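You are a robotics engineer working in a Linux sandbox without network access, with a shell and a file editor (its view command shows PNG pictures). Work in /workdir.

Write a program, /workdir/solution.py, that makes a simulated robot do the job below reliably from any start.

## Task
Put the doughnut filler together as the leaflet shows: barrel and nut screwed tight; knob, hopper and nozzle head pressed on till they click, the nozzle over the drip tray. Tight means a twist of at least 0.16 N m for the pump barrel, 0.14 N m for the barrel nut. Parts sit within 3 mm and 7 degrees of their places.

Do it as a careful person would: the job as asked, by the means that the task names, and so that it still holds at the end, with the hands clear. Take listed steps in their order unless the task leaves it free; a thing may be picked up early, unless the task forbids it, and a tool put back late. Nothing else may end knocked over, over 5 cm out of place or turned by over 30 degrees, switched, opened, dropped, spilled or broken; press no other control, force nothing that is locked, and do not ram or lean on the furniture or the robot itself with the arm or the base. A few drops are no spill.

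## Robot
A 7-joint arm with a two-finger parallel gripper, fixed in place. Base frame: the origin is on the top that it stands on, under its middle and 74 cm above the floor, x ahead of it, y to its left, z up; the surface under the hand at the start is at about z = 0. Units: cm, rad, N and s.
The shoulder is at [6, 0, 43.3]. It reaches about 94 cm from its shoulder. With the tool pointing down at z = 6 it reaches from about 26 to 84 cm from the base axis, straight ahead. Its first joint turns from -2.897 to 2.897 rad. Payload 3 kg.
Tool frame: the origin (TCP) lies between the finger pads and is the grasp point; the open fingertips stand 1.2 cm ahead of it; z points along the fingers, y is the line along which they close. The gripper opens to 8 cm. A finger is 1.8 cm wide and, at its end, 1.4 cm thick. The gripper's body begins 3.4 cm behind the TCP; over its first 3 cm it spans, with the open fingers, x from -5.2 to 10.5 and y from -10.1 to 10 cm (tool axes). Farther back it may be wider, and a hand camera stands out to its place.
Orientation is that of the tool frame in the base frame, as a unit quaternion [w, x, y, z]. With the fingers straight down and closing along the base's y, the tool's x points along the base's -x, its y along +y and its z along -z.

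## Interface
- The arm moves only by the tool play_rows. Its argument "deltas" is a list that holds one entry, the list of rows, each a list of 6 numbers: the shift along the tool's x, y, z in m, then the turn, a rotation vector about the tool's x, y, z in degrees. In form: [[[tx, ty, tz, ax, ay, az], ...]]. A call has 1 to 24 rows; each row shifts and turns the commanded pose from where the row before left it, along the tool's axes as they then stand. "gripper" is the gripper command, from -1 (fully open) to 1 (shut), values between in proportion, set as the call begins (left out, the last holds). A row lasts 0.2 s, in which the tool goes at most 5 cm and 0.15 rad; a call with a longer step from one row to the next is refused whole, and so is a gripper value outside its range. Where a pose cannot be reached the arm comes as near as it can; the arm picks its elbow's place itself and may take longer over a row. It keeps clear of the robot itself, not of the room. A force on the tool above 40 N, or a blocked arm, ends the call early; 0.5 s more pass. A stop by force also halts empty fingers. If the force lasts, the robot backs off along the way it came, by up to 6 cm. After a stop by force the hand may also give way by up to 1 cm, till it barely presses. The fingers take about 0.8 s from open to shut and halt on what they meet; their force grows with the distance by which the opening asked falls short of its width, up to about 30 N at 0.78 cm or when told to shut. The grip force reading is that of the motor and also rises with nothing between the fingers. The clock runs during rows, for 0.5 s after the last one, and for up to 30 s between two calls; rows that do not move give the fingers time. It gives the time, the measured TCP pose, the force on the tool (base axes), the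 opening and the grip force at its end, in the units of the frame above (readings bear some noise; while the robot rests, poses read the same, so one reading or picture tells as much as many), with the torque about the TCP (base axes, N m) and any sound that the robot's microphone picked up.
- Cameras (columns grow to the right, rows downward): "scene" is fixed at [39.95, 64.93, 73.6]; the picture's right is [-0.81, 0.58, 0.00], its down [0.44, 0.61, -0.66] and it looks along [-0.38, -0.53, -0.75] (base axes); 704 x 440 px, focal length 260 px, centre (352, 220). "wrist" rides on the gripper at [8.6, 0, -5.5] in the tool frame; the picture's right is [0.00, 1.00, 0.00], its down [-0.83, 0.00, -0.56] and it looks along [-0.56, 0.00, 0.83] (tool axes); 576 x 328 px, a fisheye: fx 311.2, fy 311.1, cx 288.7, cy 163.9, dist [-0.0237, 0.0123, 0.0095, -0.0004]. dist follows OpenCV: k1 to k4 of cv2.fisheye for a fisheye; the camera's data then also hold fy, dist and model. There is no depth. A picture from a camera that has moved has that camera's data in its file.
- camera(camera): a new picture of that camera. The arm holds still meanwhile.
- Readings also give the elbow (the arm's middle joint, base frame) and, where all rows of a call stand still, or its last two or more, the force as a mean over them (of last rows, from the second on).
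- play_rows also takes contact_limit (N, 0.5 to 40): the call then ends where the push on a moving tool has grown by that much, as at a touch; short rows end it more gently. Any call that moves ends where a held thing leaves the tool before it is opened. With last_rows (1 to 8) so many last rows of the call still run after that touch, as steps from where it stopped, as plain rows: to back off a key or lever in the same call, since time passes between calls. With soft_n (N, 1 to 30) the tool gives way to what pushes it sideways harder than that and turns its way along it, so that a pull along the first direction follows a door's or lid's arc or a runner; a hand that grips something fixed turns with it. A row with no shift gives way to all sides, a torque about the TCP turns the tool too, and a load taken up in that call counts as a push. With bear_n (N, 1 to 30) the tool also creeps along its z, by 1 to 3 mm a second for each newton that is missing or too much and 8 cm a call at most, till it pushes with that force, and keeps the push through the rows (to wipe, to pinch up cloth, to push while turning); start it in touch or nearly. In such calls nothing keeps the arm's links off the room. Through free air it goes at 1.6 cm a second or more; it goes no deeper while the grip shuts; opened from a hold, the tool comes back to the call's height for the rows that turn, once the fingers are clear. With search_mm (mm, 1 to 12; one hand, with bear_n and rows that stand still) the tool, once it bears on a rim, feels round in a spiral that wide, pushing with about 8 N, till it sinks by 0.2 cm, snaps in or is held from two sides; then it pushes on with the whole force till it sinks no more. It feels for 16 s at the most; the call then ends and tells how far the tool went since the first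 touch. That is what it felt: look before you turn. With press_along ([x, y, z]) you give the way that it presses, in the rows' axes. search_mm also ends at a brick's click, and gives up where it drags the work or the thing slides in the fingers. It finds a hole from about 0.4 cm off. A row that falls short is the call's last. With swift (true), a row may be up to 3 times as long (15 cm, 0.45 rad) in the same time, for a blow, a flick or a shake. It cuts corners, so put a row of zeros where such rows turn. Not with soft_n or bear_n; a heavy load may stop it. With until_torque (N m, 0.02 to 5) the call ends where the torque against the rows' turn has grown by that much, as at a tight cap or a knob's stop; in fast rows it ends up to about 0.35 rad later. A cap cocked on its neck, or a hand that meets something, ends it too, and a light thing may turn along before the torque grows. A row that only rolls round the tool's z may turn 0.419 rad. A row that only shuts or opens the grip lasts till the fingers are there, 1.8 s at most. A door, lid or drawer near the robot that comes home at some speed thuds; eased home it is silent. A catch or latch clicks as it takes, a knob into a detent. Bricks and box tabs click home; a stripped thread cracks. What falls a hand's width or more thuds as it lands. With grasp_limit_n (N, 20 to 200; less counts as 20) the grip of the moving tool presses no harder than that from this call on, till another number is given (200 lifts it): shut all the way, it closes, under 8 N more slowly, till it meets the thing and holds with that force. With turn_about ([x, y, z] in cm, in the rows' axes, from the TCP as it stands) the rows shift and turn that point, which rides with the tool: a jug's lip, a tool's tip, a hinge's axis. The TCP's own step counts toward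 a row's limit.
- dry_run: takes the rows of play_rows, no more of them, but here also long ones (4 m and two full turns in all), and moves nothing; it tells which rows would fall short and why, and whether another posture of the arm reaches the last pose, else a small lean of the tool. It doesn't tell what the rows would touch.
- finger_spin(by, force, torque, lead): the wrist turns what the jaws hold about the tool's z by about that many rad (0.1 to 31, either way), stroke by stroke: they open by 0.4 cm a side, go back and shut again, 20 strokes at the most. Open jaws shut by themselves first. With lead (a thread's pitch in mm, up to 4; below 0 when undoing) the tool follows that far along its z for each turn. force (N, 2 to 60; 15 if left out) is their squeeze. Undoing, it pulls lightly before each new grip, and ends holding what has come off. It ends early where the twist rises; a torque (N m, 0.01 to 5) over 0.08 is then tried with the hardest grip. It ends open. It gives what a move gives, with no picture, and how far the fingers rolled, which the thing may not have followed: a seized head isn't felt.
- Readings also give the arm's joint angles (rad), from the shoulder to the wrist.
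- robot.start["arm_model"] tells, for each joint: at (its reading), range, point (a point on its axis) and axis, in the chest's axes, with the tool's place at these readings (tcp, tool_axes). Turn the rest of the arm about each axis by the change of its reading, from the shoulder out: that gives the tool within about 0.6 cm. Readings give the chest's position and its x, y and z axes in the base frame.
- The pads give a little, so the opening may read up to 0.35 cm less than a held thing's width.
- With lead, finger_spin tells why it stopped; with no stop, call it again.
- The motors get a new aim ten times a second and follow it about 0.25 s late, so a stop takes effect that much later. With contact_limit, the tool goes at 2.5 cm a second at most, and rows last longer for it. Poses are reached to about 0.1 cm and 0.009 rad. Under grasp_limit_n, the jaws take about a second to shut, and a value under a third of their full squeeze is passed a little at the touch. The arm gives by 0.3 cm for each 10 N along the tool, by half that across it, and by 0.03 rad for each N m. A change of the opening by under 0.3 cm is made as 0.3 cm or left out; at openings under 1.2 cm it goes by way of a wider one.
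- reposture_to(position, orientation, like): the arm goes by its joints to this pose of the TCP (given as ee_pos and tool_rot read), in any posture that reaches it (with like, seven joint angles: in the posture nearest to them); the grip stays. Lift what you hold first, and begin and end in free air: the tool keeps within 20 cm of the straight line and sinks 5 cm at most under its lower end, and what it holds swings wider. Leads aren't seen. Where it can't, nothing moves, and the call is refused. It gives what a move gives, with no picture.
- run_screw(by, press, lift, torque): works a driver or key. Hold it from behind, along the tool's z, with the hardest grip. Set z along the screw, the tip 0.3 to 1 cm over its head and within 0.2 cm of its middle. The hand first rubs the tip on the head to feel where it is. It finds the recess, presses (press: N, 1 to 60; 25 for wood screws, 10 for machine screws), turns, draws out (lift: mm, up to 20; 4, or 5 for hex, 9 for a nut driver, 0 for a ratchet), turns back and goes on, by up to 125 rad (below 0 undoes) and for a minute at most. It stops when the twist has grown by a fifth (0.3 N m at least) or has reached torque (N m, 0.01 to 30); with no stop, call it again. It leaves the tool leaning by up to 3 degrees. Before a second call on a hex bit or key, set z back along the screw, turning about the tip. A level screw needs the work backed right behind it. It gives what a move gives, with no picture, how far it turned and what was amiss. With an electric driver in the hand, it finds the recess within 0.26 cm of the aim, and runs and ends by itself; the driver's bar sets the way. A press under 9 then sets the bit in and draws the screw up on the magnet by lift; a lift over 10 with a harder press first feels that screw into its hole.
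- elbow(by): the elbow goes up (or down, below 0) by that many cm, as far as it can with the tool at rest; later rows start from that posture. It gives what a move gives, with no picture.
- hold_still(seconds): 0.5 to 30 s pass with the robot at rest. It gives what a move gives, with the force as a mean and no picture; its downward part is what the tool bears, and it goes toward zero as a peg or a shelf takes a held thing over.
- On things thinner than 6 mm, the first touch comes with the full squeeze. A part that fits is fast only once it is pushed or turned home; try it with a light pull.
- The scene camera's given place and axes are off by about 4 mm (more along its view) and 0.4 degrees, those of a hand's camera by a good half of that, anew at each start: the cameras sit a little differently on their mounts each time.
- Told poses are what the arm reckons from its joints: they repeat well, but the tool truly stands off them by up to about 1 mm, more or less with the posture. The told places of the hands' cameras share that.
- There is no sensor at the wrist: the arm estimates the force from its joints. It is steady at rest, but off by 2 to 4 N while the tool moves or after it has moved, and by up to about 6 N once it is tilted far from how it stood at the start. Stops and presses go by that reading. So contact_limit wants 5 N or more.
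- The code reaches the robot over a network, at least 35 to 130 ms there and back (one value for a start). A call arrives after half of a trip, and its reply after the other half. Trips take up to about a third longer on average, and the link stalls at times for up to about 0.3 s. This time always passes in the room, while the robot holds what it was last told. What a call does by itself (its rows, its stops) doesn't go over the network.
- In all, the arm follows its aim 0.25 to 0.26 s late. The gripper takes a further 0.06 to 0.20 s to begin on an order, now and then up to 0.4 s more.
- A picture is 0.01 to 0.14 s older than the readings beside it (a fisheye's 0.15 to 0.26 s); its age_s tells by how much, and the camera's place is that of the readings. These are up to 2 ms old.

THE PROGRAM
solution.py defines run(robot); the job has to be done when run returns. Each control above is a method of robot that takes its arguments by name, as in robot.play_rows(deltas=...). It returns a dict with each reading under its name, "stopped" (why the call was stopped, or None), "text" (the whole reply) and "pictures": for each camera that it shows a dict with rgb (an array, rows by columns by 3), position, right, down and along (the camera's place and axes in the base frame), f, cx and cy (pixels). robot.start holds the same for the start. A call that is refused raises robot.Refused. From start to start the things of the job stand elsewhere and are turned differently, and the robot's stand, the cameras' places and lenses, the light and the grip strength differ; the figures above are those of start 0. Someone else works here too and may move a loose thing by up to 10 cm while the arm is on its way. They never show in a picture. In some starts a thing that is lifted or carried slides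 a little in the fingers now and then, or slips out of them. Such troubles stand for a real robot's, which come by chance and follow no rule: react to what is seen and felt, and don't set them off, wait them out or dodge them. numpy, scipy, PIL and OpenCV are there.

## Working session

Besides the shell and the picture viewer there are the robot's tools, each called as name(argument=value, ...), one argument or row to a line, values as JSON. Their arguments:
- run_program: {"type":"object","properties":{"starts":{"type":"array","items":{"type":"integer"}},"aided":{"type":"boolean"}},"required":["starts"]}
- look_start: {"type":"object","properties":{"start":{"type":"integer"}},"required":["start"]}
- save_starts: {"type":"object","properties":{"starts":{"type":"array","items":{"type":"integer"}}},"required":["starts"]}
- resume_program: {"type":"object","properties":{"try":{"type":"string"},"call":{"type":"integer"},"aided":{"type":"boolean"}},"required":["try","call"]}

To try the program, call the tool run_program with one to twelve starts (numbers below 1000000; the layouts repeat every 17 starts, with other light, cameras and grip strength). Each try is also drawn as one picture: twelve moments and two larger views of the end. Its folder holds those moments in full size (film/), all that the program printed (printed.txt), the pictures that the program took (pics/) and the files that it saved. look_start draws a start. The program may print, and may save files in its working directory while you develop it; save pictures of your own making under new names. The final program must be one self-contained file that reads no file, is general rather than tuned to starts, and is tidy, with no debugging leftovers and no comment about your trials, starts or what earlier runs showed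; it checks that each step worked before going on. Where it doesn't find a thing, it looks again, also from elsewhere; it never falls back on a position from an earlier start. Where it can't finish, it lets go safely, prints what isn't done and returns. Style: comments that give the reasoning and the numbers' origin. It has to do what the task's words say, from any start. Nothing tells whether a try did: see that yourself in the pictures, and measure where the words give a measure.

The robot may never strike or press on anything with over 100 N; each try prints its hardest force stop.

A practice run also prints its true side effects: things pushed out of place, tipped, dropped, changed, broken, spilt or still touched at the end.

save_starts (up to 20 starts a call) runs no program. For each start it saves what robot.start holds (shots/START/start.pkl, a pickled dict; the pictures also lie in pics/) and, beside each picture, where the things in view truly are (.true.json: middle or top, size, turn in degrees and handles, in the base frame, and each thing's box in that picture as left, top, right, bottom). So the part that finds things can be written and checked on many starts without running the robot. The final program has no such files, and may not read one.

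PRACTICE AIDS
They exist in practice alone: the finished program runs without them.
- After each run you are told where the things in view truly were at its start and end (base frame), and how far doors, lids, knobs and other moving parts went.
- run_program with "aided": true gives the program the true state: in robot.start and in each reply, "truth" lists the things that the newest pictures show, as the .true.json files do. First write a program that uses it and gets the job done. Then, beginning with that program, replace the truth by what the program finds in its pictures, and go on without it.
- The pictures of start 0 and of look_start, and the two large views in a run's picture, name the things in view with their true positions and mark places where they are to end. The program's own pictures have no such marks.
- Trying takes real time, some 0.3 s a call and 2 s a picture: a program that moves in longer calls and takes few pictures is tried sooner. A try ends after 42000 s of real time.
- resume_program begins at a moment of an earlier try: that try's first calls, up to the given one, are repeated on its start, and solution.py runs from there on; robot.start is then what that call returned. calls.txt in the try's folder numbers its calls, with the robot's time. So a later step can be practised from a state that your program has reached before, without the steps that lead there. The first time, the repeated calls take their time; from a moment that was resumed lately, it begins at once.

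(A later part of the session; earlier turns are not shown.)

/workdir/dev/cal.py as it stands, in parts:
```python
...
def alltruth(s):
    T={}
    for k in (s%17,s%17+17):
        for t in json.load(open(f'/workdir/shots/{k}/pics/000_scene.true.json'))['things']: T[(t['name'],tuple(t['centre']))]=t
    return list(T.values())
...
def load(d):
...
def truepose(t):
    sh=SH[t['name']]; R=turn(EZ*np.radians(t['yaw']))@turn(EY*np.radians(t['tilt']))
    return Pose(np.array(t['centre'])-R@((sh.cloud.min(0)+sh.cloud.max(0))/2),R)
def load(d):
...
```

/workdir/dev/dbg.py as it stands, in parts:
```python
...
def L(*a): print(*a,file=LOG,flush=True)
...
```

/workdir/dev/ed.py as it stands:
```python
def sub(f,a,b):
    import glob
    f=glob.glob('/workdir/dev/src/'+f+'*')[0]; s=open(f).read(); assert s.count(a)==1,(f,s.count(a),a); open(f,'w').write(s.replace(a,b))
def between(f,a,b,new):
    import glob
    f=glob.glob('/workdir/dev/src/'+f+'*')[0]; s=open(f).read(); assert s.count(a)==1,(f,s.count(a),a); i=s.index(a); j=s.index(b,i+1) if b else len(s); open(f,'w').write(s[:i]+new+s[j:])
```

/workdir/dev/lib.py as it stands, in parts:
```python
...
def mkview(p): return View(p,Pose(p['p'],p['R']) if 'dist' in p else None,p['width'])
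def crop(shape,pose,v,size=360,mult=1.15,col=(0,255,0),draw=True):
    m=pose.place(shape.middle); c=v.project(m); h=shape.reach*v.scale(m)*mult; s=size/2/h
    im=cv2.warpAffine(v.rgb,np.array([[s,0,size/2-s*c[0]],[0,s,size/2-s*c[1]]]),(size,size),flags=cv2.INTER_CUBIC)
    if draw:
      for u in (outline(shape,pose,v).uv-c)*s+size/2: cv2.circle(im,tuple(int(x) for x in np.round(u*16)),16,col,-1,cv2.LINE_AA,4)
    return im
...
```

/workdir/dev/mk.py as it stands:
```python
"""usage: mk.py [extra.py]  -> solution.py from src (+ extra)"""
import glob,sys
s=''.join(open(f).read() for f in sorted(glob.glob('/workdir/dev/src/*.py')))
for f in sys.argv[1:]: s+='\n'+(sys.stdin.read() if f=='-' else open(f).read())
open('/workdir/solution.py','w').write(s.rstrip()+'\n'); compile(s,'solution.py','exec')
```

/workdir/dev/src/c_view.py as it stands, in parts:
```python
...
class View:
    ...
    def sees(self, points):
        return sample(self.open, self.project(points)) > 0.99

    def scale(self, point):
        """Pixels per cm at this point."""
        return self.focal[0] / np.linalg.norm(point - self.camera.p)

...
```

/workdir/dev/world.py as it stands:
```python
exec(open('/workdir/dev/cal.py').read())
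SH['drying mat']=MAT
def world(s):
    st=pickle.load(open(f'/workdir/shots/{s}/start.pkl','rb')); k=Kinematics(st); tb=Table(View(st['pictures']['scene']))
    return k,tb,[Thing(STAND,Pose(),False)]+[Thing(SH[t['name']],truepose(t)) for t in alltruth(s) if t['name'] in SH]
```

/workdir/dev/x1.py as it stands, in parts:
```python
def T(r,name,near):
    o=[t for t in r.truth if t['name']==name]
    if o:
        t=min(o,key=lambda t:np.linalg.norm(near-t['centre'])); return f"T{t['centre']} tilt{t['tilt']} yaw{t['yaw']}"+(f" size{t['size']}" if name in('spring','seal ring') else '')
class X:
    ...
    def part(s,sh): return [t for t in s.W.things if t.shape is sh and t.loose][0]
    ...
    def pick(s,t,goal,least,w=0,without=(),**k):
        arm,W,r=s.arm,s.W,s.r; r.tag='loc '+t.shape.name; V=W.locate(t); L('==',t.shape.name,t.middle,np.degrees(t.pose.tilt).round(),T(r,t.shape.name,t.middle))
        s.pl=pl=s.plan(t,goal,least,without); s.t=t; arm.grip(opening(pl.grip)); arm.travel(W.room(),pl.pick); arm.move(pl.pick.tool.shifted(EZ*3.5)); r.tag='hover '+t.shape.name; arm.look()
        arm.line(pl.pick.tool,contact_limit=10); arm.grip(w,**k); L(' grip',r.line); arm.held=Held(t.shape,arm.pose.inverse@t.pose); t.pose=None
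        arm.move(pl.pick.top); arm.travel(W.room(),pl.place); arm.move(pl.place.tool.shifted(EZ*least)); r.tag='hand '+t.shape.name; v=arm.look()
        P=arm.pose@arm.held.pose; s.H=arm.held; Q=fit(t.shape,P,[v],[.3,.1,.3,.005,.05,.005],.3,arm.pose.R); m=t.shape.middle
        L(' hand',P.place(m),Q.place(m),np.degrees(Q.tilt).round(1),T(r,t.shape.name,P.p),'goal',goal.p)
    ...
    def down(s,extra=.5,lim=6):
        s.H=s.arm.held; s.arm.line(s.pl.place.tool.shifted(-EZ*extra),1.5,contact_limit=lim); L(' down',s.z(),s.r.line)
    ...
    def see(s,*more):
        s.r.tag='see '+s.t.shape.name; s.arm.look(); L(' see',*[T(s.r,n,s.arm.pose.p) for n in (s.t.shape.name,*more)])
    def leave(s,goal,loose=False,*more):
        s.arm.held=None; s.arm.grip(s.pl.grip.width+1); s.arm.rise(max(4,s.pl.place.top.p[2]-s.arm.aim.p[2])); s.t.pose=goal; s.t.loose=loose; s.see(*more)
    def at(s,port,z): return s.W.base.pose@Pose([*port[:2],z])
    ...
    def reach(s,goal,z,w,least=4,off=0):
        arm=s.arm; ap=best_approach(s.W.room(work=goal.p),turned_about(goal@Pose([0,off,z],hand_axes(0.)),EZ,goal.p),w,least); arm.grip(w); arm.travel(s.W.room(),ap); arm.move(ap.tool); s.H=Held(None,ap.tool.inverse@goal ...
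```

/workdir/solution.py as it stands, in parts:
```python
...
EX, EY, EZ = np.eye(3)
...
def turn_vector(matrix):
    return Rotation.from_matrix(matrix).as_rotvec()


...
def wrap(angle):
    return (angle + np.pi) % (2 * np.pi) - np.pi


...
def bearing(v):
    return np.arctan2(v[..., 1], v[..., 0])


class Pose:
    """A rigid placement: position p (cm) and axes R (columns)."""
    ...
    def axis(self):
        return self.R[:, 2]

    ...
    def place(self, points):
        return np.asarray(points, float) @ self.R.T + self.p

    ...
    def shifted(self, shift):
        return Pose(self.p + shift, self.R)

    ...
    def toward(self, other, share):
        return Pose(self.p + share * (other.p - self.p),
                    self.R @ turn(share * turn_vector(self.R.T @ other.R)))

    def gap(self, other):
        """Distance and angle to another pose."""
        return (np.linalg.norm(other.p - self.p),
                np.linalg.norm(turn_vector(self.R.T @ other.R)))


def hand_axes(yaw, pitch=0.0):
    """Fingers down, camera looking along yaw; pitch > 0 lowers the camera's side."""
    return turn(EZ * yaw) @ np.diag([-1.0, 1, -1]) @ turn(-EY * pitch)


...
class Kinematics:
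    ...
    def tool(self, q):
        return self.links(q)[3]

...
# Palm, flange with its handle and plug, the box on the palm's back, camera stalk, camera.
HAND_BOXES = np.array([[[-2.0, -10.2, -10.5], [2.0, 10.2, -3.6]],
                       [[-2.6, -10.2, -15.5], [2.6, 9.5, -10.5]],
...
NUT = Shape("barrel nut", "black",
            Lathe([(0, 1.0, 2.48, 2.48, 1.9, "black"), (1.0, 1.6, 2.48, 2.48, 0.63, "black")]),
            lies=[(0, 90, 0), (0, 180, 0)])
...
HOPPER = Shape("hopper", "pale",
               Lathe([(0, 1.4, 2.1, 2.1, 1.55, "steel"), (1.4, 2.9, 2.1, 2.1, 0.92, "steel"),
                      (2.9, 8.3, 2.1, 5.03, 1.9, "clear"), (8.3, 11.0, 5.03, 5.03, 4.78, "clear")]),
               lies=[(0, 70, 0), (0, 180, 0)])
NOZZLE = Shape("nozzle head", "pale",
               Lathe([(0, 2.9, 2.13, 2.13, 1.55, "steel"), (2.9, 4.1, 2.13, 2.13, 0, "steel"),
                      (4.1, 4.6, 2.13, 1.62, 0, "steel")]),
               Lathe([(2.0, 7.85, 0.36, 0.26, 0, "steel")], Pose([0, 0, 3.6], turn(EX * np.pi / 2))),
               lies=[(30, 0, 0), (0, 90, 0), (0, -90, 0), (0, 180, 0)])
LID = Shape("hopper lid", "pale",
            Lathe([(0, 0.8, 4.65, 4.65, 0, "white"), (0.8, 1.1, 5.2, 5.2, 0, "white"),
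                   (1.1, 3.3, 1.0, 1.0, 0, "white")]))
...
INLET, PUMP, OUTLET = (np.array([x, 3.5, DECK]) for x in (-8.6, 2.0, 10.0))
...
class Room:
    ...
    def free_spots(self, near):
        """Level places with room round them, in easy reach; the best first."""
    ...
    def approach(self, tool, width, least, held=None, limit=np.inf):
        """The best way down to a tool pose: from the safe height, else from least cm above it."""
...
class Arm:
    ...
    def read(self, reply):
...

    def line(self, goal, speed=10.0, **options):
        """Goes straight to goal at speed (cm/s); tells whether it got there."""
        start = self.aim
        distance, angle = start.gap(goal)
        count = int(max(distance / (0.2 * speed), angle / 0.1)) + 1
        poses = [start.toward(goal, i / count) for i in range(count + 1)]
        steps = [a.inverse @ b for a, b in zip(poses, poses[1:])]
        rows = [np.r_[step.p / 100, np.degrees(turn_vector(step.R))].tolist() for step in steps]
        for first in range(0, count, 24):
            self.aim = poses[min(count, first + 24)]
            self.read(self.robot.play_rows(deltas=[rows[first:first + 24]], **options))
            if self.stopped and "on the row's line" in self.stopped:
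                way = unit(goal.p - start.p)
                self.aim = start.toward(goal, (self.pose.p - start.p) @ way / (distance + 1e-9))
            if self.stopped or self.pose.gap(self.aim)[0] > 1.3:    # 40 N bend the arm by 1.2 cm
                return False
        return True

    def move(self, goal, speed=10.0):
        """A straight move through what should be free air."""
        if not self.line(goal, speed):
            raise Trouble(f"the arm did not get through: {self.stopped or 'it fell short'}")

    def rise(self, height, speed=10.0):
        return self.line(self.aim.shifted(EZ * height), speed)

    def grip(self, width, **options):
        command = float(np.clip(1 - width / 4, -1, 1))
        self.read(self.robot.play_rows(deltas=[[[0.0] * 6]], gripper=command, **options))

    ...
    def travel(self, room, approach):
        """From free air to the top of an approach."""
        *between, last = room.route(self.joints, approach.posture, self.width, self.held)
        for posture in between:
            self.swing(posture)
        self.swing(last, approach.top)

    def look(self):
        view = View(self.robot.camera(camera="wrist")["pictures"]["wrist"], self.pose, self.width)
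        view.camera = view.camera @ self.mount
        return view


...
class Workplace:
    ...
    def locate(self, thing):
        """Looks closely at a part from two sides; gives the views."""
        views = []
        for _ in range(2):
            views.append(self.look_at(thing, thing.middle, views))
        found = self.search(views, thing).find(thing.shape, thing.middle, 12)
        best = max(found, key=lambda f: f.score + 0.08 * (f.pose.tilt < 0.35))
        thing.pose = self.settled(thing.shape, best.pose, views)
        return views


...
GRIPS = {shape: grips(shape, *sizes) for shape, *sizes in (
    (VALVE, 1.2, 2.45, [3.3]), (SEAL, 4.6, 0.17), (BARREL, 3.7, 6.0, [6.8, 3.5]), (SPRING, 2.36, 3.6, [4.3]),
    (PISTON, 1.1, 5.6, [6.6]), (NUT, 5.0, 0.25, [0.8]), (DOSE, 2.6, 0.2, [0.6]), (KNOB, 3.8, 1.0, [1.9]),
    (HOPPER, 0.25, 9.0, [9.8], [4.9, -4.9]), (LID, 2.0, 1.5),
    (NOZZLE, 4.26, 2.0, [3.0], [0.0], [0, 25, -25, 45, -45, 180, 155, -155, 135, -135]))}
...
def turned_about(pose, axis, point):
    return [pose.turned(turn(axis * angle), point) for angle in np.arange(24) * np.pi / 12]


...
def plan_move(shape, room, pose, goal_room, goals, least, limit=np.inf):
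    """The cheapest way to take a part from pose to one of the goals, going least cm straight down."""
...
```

```bash
cd /workdir && grep -c heard runs/016_start2/all.txt; python3 - <<'E'
exec(open('/workdir/dev/ed.py').read())
between('h_','    def line(','    def move(','''    def follow(self, path, **options):
        """Goes through the poses, one a row; tells whether it got to the last."""
        for first in range(0, len(path), 24):
            poses = [self.aim, *path[first:first + 24]]
            steps = [a.inverse @ b for a, b in zip(poses, poses[1:])]
            rows = [np.r_[step.p / 100, np.degrees(turn_vector(step.R))].tolist() for step in steps]
            self.aim = poses[-1]
            self.read(self.robot.play_rows(deltas=[rows], **options))
            if self.stopped or self.pose.gap(self.aim)[0] > 1.3:    # 40 N bend the arm by 1.2 cm
                return False
        return True

    def line(self, goal, speed=10.0, **options):
        """Goes straight to goal at speed (cm/s); tells whether it got there."""
        start = self.aim
        distance, angle = start.gap(goal)
        count = int(max(distance / (0.2 * speed), angle / 0.1)) + 1
        arrived = self.follow([start.toward(goal, (i + 1) / count) for i in range(count)], **options)
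        if self.stopped and "on the row's line" in self.stopped:
            self.aim = start.toward(goal, (self.pose.p - start.p) @ (goal.p - start.p) / (distance ** 2 + 1e-4))
        return arrived

''')
sub('c_','[2.0, 10.2, -3.6]]','[2.0, 10.2, -3.4]]')
E
python3 dev/mk.py dev/dbg.py dev/x1.py dev/x3.py - <<'E'
def job(r):
    x=resumed(r); arm=x.arm
    GRIPS[NUT]=[g for g in GRIPS[NUT] if abs(g.tool.axis[0]+np.sin(np.radians(40)))<.01 and g.tool.axis[2]<0]
    g=x.at(PUMP,13.0); x.pick(x.part(NUT),g,8.0); x.down(); x.leave(g)
    y0=bearing(g.p-arm.kinematics.shoulder)
    arc=[Pose(g.p*[1,1,0]+EZ*(13.8+.035*a),hand_axes(y0+a,-.75))@Pose([0,0,-.3]) for a in np.linspace(1.2,-1.2,21)]
    ap=x.W.room(work=g.p).approach(arc[0],6.2,3); arm.grip(6.2); arm.travel(x.W.room(),ap); arm.move(ap.tool)
    def st(tag): r.tag='nut'; arm.look(); L(tag,round(float(wrap(bearing(-arm.pose.R[:,0])-y0)),2),r.o['contact_force'],r.o['moment'],r.o['width'],r.o['grasp_force'],(r.o['stopped'] or '')[:90],r.o.get('heard',''),T(r,'barrel nut',g.p),T(r,'pump barrel',g.p)[-9:])
    n=0
    for i in range(12):
        arm.grip(0,grasp_limit_n=20)
        if i<2: st('shut')
        ok=arm.follow(arc[1:],until_torque=.5); st('turned'); M=r.o['moment'][2]; arm.grip(6.2); L('   held torque',round(M-r.o['moment'][2],2))
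        k=np.argmin([arm.aim.gap(p)[1] for p in arc]); arm.follow(arc[k::-1]); n+=not ok
        if n==3: break
    arm.grip(0)
    for i in range(1,5): arm.follow([arc[i-1].toward(arc[i],.5),arc[i]]); st('forced 20N')
    arm.grip(6.2); st('open'); arm.grip(0,grasp_limit_n=200)
    for i in range(5,9): arm.follow([arc[i-1].toward(arc[i],.5),arc[i]]); st('forced full')
    arm.grip(6.2); st('open'); L(arm.joints); arm.rise(8)
    g=x.at(INLET,6.1); x.pick(x.part(HOPPER),g,3.6); x.down(); x.leave(g)
    x.reach(g,13.2,8); arm.line(arm.aim.shifted(-EZ*2),1.5,contact_limit=6); L('press',r.line); x.see()
    for f in (15,22,30): arm.line(arm.aim.shifted(-EZ*2),1,contact_limit=f); L('press',f,r.line); x.see()
    arm.rise(5)
    n=x.part(NOZZLE); spot=next(x.W.room(n).free_spots(n.middle)); x.W.locate(n); L(n.pose.p,np.degrees(bearing(n.pose.R[:,0])))
    room=x.W.room(n); pl=plan_move(NOZZLE,room,n.pose,room,turned_about(Pose(spot),EZ,spot),2); g=pl.place.tool@pl.grip.tool.inverse
    x.pick(n,g,2); x.down(); x.leave(g,True)
    g=x.at(OUTLET,6.1); x.pick(x.part(NOZZLE),g,3.6); x.down(); x.see(); x.down(1.5,15); x.see(); x.down(1.5,30); x.see(); x.leave(g)
    g=x.at(INLET,16.3); x.pick(x.part(LID),g,1.6); x.down(); x.see(); x.leave(g,False,'hopper')
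E
sed -i 's/find(thing.shape, thing.middle, 12)/find(thing.shape, thing.middle, 2)+[self.search(views, thing).refine(thing.shape,thing.pose)]/; s/f.score + 0.08 \* (f.pose.tilt/f.score + 0.5 * (f.pose.tilt/' solution.py
```

```text
1
```

resume_program(
  try="014_start2",
  call=246,
  aided=true,
)

```text
start 2: the program crashed; ended at 815 s after 205 calls; force stops 0; side effects: none; picture: runs/017_start2/film.png
truly, at the start (base frame, cm): filler base middle [37.0, 2.6, 3.7], turned -38.0 degrees; valve middle [43.4, 28.6, 1.8], turned -175.0 degrees; seal ring middle [24.1, 21.0, 1.0], turned 142.0 degrees; valve middle [43.0, -24.1, 2.3], turned 74.0 degrees; seal ring middle [30.3, 25.2, 1.0], turned -141.0 degrees; hopper lid middle [65.6, -30.4, 2.2], turned 74.0 degrees; spring middle [22.9, -11.4, 2.6], turned -10.0 degrees; piston middle [32.6, -17.2, 4.5], turned -104.0 degrees; dose ring middle [58.6, -21.4, 1.1], turned -83.0 degrees; hopper middle [21.9, 35.3, 6.0], turned 56.0 degrees; nozzle head middle [-5.8, 29.8, 2.3], turned -161.0 degrees; pump barrel middle [44.1, 15.3, 2.0], turned -58.0 degrees; barrel nut middle [54.1, -11.5, 1.3], turned -16.0 degrees; pump knob middle [11.3, 29.7, 2.0], turned 66.0 degrees; leaflet middle [73.5, 3.7, 13.3], turned -44.0 degrees; drying mat middle [58.2, -20.9, 0.3], turned -30.0 degrees
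truly, at the end (base frame, cm): filler base middle [37.0, 2.5, 3.7], turned -38.0 degrees; seal ring middle [32.2, 10.7, 5.7], turned 180.0 degrees; seal ring middle [46.9, -0.7, 5.7], turned 31.0 degrees; hopper lid middle [67.4, -24.9, 2.2], turned 73.0 degrees; piston middle [40.6, 4.3, 16.0], turned -71.0 degrees; dose ring middle [58.6, -21.4, 1.1], turned -83.0 degrees; hopper middle [32.1, 10.7, 11.6], turned -23.0 degrees; nozzle head middle [44.8, -2.6, 8.5], turned -46.0 degrees; pump barrel middle [40.5, 4.2, 9.5], turned -87.0 degrees; barrel nut middle [40.5, 4.2, 13.5], turned -20.0 degrees; pump knob middle [11.4, 29.7, 2.0], turned 66.0 degrees; leaflet middle [73.5, 3.7, 13.3], turned -44.0 degrees; drying mat middle [58.2, -20.9, 0.3], turned -30.0 degrees
Traceback (most recent call last):
  File "solution.py", line 1251, in run
    try: job(SPY)
         ~~~^^^^^
  File "solution.py", line 1332, in job
    g=x.at(INLET,16.3); x.pick(x.part(LID),g,1.6); x.down(); x.see(); x.leave(g,False,'hopper')
                        ~~~~~~^^^^^^^^^^^^^^^^^^^
  File "solution.py", line 1273, in pick
    arm.move(pl.pick.top); arm.travel(W.room(),pl.place); arm.move(pl.place.tool.shifted(EZ*least)); r.tag='hand '+t.shape.name; v=arm.look()
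                           ~~~~~~~~~~^^^^^^^^^^^^^^^^^^^
  File "solution.py", line 1015, in travel
    self.swing(posture)
    ~~~~~~~~~~^^^^^^^^^
  File "solution.py", line 1008, in swing
    self.swing(middle, None, halvings - 1)
    ~~~~~~~~~~^^^^^^^^^^^^^^^^^^^^^^^^^^^^
  File "solution.py", line 1001, in swing
    self.read(reply)
    ~~~~~~~~~^^^^^^^
  File "solution.py", line 953, in read
    raise Slipped("it slipped out of the fingers")
<run_path>.Slipped: it slipped out of the fingers
```

```bash
cd /workdir && ./lg 300
```

```text
== barrel nut [ 54.11 -11.5    1.3 ] 0.0 T[54.1, -11.5, 1.3] tilt0 yaw-16.0
plan [40.58  4.2  13.  ] barrel nut 0.7 0.0 0.1s lean 40
 grip t515.8 p[54.24, -11.48, 2.27] F[0.4, -1.1, -2.5] Mz0.11 w4.8/37  
 hand [40.64  4.17 21.82] [40.75  4.2  21.97] 7.3 T[40.6, 4.2, 21.8] tilt0 yaw-7.0 goal [40.58  4.2  13.  ]
 down [40.69  4.2  13.7 ] t527.9 p[40.82, 4.24, 15.47] F[0.0, -1.1, -0.9] Mz-0.06 w4.8/37 stopped in row 3: touch 
 see T[40.5, 4.2, 14.1] tilt0 yaw-9.0
shut 1.2 [0.3, -0.8, -0.4] [-0.04, 0.06, -0.01] 4.96 17.9   T[40.5, 4.2, 14.1] tilt0 yaw-9.0  yaw-77.0
turned -1.2 [-1.4, -1.0, -3.0] [0.3, 0.1, -0.1] 4.96 18.2   T[40.5, 4.2, 14.1] tilt0 yaw-147.0  yaw-77.0
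   held torque -0.09
shut 1.2 [1.3, -1.1, -1.7] [-0.1, 0.19, -0.02] 4.86 18.1   T[40.5, 4.2, 14.1] tilt0 yaw-147.0  yaw-77.0
turned -1.2 [-2.9, -1.5, -3.0] [0.16, 0.01, 0.05] 4.86 17.8   T[40.5, 4.2, 14.0] tilt0 yaw75.0  yaw-77.0
   held torque -0.06
turned -1.2 [-3.7, -2.6, -3.3] [0.27, 0.0, 0.03] 4.96 17.8   T[40.5, 4.2, 13.9] tilt0 yaw-62.0  yaw-77.0
   held torque 0.03
turned -1.2 [-5.2, -1.1, -2.4] [0.08, -0.04, 0.14] 4.83 18.7   T[40.5, 4.2, 13.8] tilt0 yaw162.0  yaw-77.0
   held torque 0.09
turned -1.2 [-4.1, -3.1, -3.5] [0.44, 0.09, -0.04] 4.96 17.6   T[40.5, 4.2, 13.8] tilt0 yaw24.0  yaw-77.0
   held torque -0.07
turned -1.19 [-6.4, -1.7, -3.7] [0.24, -0.06, 0.08] 4.9 17.7   T[40.5, 4.2, 13.7] tilt0 yaw-111.0  yaw-77.0
   held torque 0.04
turned -1.2 [-3.6, -1.8, -3.4] [0.17, 0.12, -0.02] 4.93 17.4   T[40.5, 4.2, 13.6] tilt0 yaw111.0  yaw-77.0
   held torque 0.0
turned -1.19 [-3.8, -10.3, -3.2] [0.19, 0.05, 0.26] 4.8 18.0   T[40.5, 4.2, 13.5] tilt0 yaw-16.0  yaw-84.0
   held torque 0.25
turned 0.79 [2.9, -0.4, -0.9] [0.01, 0.09, -0.16] 4.9 20.8 stopped in row 5: the torque grew by the amount asked; the commanded pose is now the measu  T[40.5, 4.2, 13.5] tilt0 yaw-16.0  yaw-87.0
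   held torque -0.17
turned 0.82 [3.3, 1.8, -2.1] [-0.26, 0.09, -0.08] 4.9 19.5 stopped in row 5: the torque grew by the amount asked; the commanded pose is now the measu  T[40.5, 4.2, 13.5] tilt0 yaw-16.0  yaw-87.0
   held torque -0.21
turned -1.19 [1.0, 3.3, -2.7] [-0.02, 0.2, 0.09] 4.86 18.2   T[40.5, 4.2, 13.5] tilt0 yaw-20.0  yaw-87.0
   held torque 0.13
turned 1.19 [1.7, -4.1, 0.5] [0.12, 0.13, -0.06] 4.96 19.6 stopped in row 2: the torque grew by the amount asked; the commanded pose is now the measu  T[40.5, 4.2, 13.5] tilt0 yaw-15.0  yaw-87.0
   held torque -0.07
forced 20N 1.1 [-0.2, -1.9, -0.8] [-0.13, 0.21, 0.41] 4.96 18.0   T[40.5, 4.2, 13.5] tilt0 yaw-20.0  yaw-87.0
forced 20N 0.96 [0.7, 1.1, -1.4] [-0.01, -0.03, 0.14] 4.93 18.8   T[40.5, 4.2, 13.5] tilt0 yaw-20.0  yaw-87.0
forced 20N 0.85 [-1.3, -3.5, 1.4] [-0.17, -0.09, 0.13] 4.83 17.7   T[40.5, 4.2, 13.5] tilt0 yaw-20.0  yaw-87.0
forced 20N 0.74 [1.4, -2.0, -0.7] [0.02, 0.13, 0.76] 4.9 21.2   T[40.5, 4.2, 13.5] tilt0 yaw-20.0  yaw-87.0
open 0.72 [0.4, -1.6, -1.3] [0.01, 0.08, 0.05] 6.18 0.0   T[40.5, 4.2, 13.5] tilt0 yaw-20.0  yaw-87.0
forced full 0.63 [5.7, 0.3, -0.5] [0.03, 0.02, 0.85] 4.93 36.9   T[40.5, 4.2, 13.5] tilt0 yaw-20.0  yaw-87.0
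forced full 0.5 [1.0, -4.4, -0.6] [-0.05, -0.05, 0.59] 4.93 36.3   T[40.5, 4.2, 13.5] tilt0 yaw-20.0  yaw-87.0
forced full 0.37 [-1.5, -5.3, 1.8] [0.15, 0.1, 0.26] 4.83 35.3   T[40.5, 4.2, 13.5] tilt0 yaw-20.0  yaw-87.0
forced full 0.27 [-3.2, -4.6, 0.0] [0.14, 0.02, 0.91] 4.83 35.5   T[40.5, 4.2, 13.5] tilt0 yaw-20.0  yaw-87.0
open 0.27 [0.5, -1.6, -1.7] [0.04, 0.18, -0.11] 6.21 0.0   T[40.5, 4.2, 13.5] tilt0 yaw-20.0  yaw-87.0
[ 0.12  0.45  0.06  2.33 -0.18  1.11 -0.05]
== hopper [21.97 35.25  6.  ] 0.0 T[21.9, 35.3, 6.0] tilt0 yaw56.0
plan [32.17 10.65  6.1 ] hopper 0.0 0.2 1.3s lean 20
 grip t698.2 p[17.42, 36.95, 10.98] F[1.1, -1.1, -0.3] Mz-0.05 w0.35/37  
 hand [32.15 10.75 15.11] [32.31 10.9  15.23] 1.3 T[32.2, 10.9, 15.1] tilt2 yaw-23.0 goal [32.17 10.65  6.1 ]
 down [32.16 10.67  6.23] t706.6 p[32.88, 15.49, 16.71] F[1.3, -0.8, -1.5] Mz0.02 w0.35/37 stopped in row 14: touch 
 see T[32.1, 10.7, 11.8] tilt0 yaw-23.0
press t719.8 p[32.18, 10.67, 18.49] F[1.2, 0.1, -0.1] Mz0.08 w8.0/0 stopped in row 5: touch 
 see T[32.1, 10.7, 11.8] tilt0 yaw-23.0
press 15 t721.2 p[32.2, 10.68, 18.42] F[1.0, -0.8, -2.0] Mz0.01 w8.0/0 stopped in row 4: touch {'heard': 'snap'}
 see T[32.1, 10.7, 11.6] tilt0 yaw-23.0
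press 22 t722.9 p[32.26, 10.67, 18.39] F[2.0, -1.0, -0.3] Mz0.11 w8.0/0 stopped in row 5: touch 
 see T[32.1, 10.7, 11.6] tilt0 yaw-23.0
press 30 t724.8 p[32.28, 10.68, 18.38] F[1.7, -0.6, 2.5] Mz-0.07 w7.97/0 stopped in row 7: touch 
 see T[32.1, 10.7, 11.6] tilt0 yaw-23.0
[-5.11 27.28 -0.  ] -165.0842565736594
== nozzle head [-5.09 27.2   2.3 ] 0.0 T[-5.8, 29.8, 2.3] tilt0 yaw-161.0
plan [20. 48. -0.] nozzle head 0.2 0.0 0.1s lean 40
 grip t750.4 p[-5.03, 27.34, 3.48] F[1.3, -0.8, -1.7] Mz0.0 w4.26/37  
 hand [19.94 48.06  4.35] [20.03 48.24  4.73] 4.8 T[19.1, 50.7, 4.3] tilt1 yaw-161.0 goal [20. 48. -0.]
 down [19.95 48.03 -0.01] t759.3 p[20.03, 48.18, 3.47] F[2.5, -0.8, -3.6] Mz0.01 w4.26/37 stopped in row 9: touch 
 see T[19.1, 50.7, 2.3] tilt0 yaw-161.0
== nozzle head [20.  48.   2.3] 0.0 T[19.1, 50.7, 2.3] tilt0 yaw-161.0
plan [46.92 -0.67  6.1 ] nozzle head 0.0 0.3 0.2s lean 10
 grip t781.1 p[19.99, 47.96, 3.35] F[-0.5, -0.3, -1.4] Mz0.04 w4.26/37  
 hand [46.97 -0.71 11.96] [46.97 -0.69 11.8 ] 2.7 T[44.8, -2.6, 11.9] tilt0 yaw-47.0 goal [46.92 -0.67  6.1 ]
 down [46.88 -0.64  6.82] t793.1 p[46.93, -0.63, 10.17] F[1.8, -1.0, -8.4] Mz-0.05 w4.26/36 stopped in row 12: touch 
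 see T[44.8, -2.6, 9.0] tilt2 yaw-46.0
 down [46.9  -0.63  6.61] t794.6 p[46.95, -0.62, 9.96] F[1.6, -1.0, -7.0] Mz0.01 w4.26/37 stopped in row 5: touch 
 see T[44.8, -2.6, 8.8] tilt1 yaw-46.0
 down [46.99 -0.61  6.12] t796.7 p[47.03, -0.6, 9.47] F[1.5, 0.2, -4.2] Mz-0.09 w4.26/37 stopped in row 7: touch {'heard': 'snap'}
 see T[44.8, -2.6, 8.5] tilt0 yaw-46.0
 see T[44.8, -2.6, 8.5] tilt0 yaw-46.0
== hopper lid [ 65.61 -30.59   2.15] 0.0 T[65.6, -30.4, 2.2] tilt0 yaw74.0
plan [32.17 10.65 16.3 ] hopper lid 0.0 0.6 0.8s lean 20
 grip t811.9 p[65.68, -30.65, 3.43] F[1.2, -0.4, -1.7] Mz0.0 w2.11/37  
451 815.4 s reposture_to
```

```bash
cd /workdir && tail -3 runs/017_start2/all.txt | cut -c1-250
rm -f a.png; python3 - <<'E'
exec(open('/workdir/dev/world.py').read())
ims=[];mp=[]
for d,s,tags in (('012_start2',2,['barrel nut']),('012_start16',16,['barrel nut']),('016_start2',2,['pump knob']),('008_start0',0,['barrel nut']),('008_start3',3,['barrel nut']),('008_start7',7,['barrel nut'])):
    P=pickle.load(open(f'runs/{d}/pics.pkl','rb'))
    for n in tags:
        po=truepose([t for t in alltruth(s) if t['name']==n][0]); vs=[mkview(p) for p in P if n in p['tag'] or p['tag'] in('in','out')]
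        vs=[v for v in vs if v.sees(po.p)]
        if d[:3]=='008': vs=sorted(vs,key=lambda v:-v.scale(po.p))[:1]
        for v in vs[:2]:
            ims.append(crop(SH[n],po,v,150,1.8,draw=False)); v.rgb=(np.dstack([v.colours['black']]*3)*255).astype('u1'); mp.append(crop(SH[n],po,v,150,1.8,draw=False))
cv2.imwrite('a.png',np.vstack([np.clip(np.hstack(ims)*1.8,0,255).astype('u1'),np.hstack(mp)])[...,::-1])
E
```

```text
203 play_r {'gripper': 1.0} t811.9 p[65.68, -30.65, 3.43] F[1.2, -0.4, -1.7] Mz0.0 w2.11/37   q [-0.46  1.22 -0.03  1.12  0.05  1.15  0.04]
204 play_r  t813.6 p[65.63, -30.59, 15.42] F[0.4, -0.7, -3.5] Mz-0.13 w2.11/37   q [-0.45  0.95 -0.04  1.29  0.05  1.26  0.04]
205 repost  t815.4 p[67.42, -16.38, 22.65] F[-3.7, 10.4, -19.2] Mz0.29 w0.0/28 the held thing left the tool {'heard': 'thud'} q [-0.3   0.67  0.03  1.58  0.02  1.19  0.03]
```

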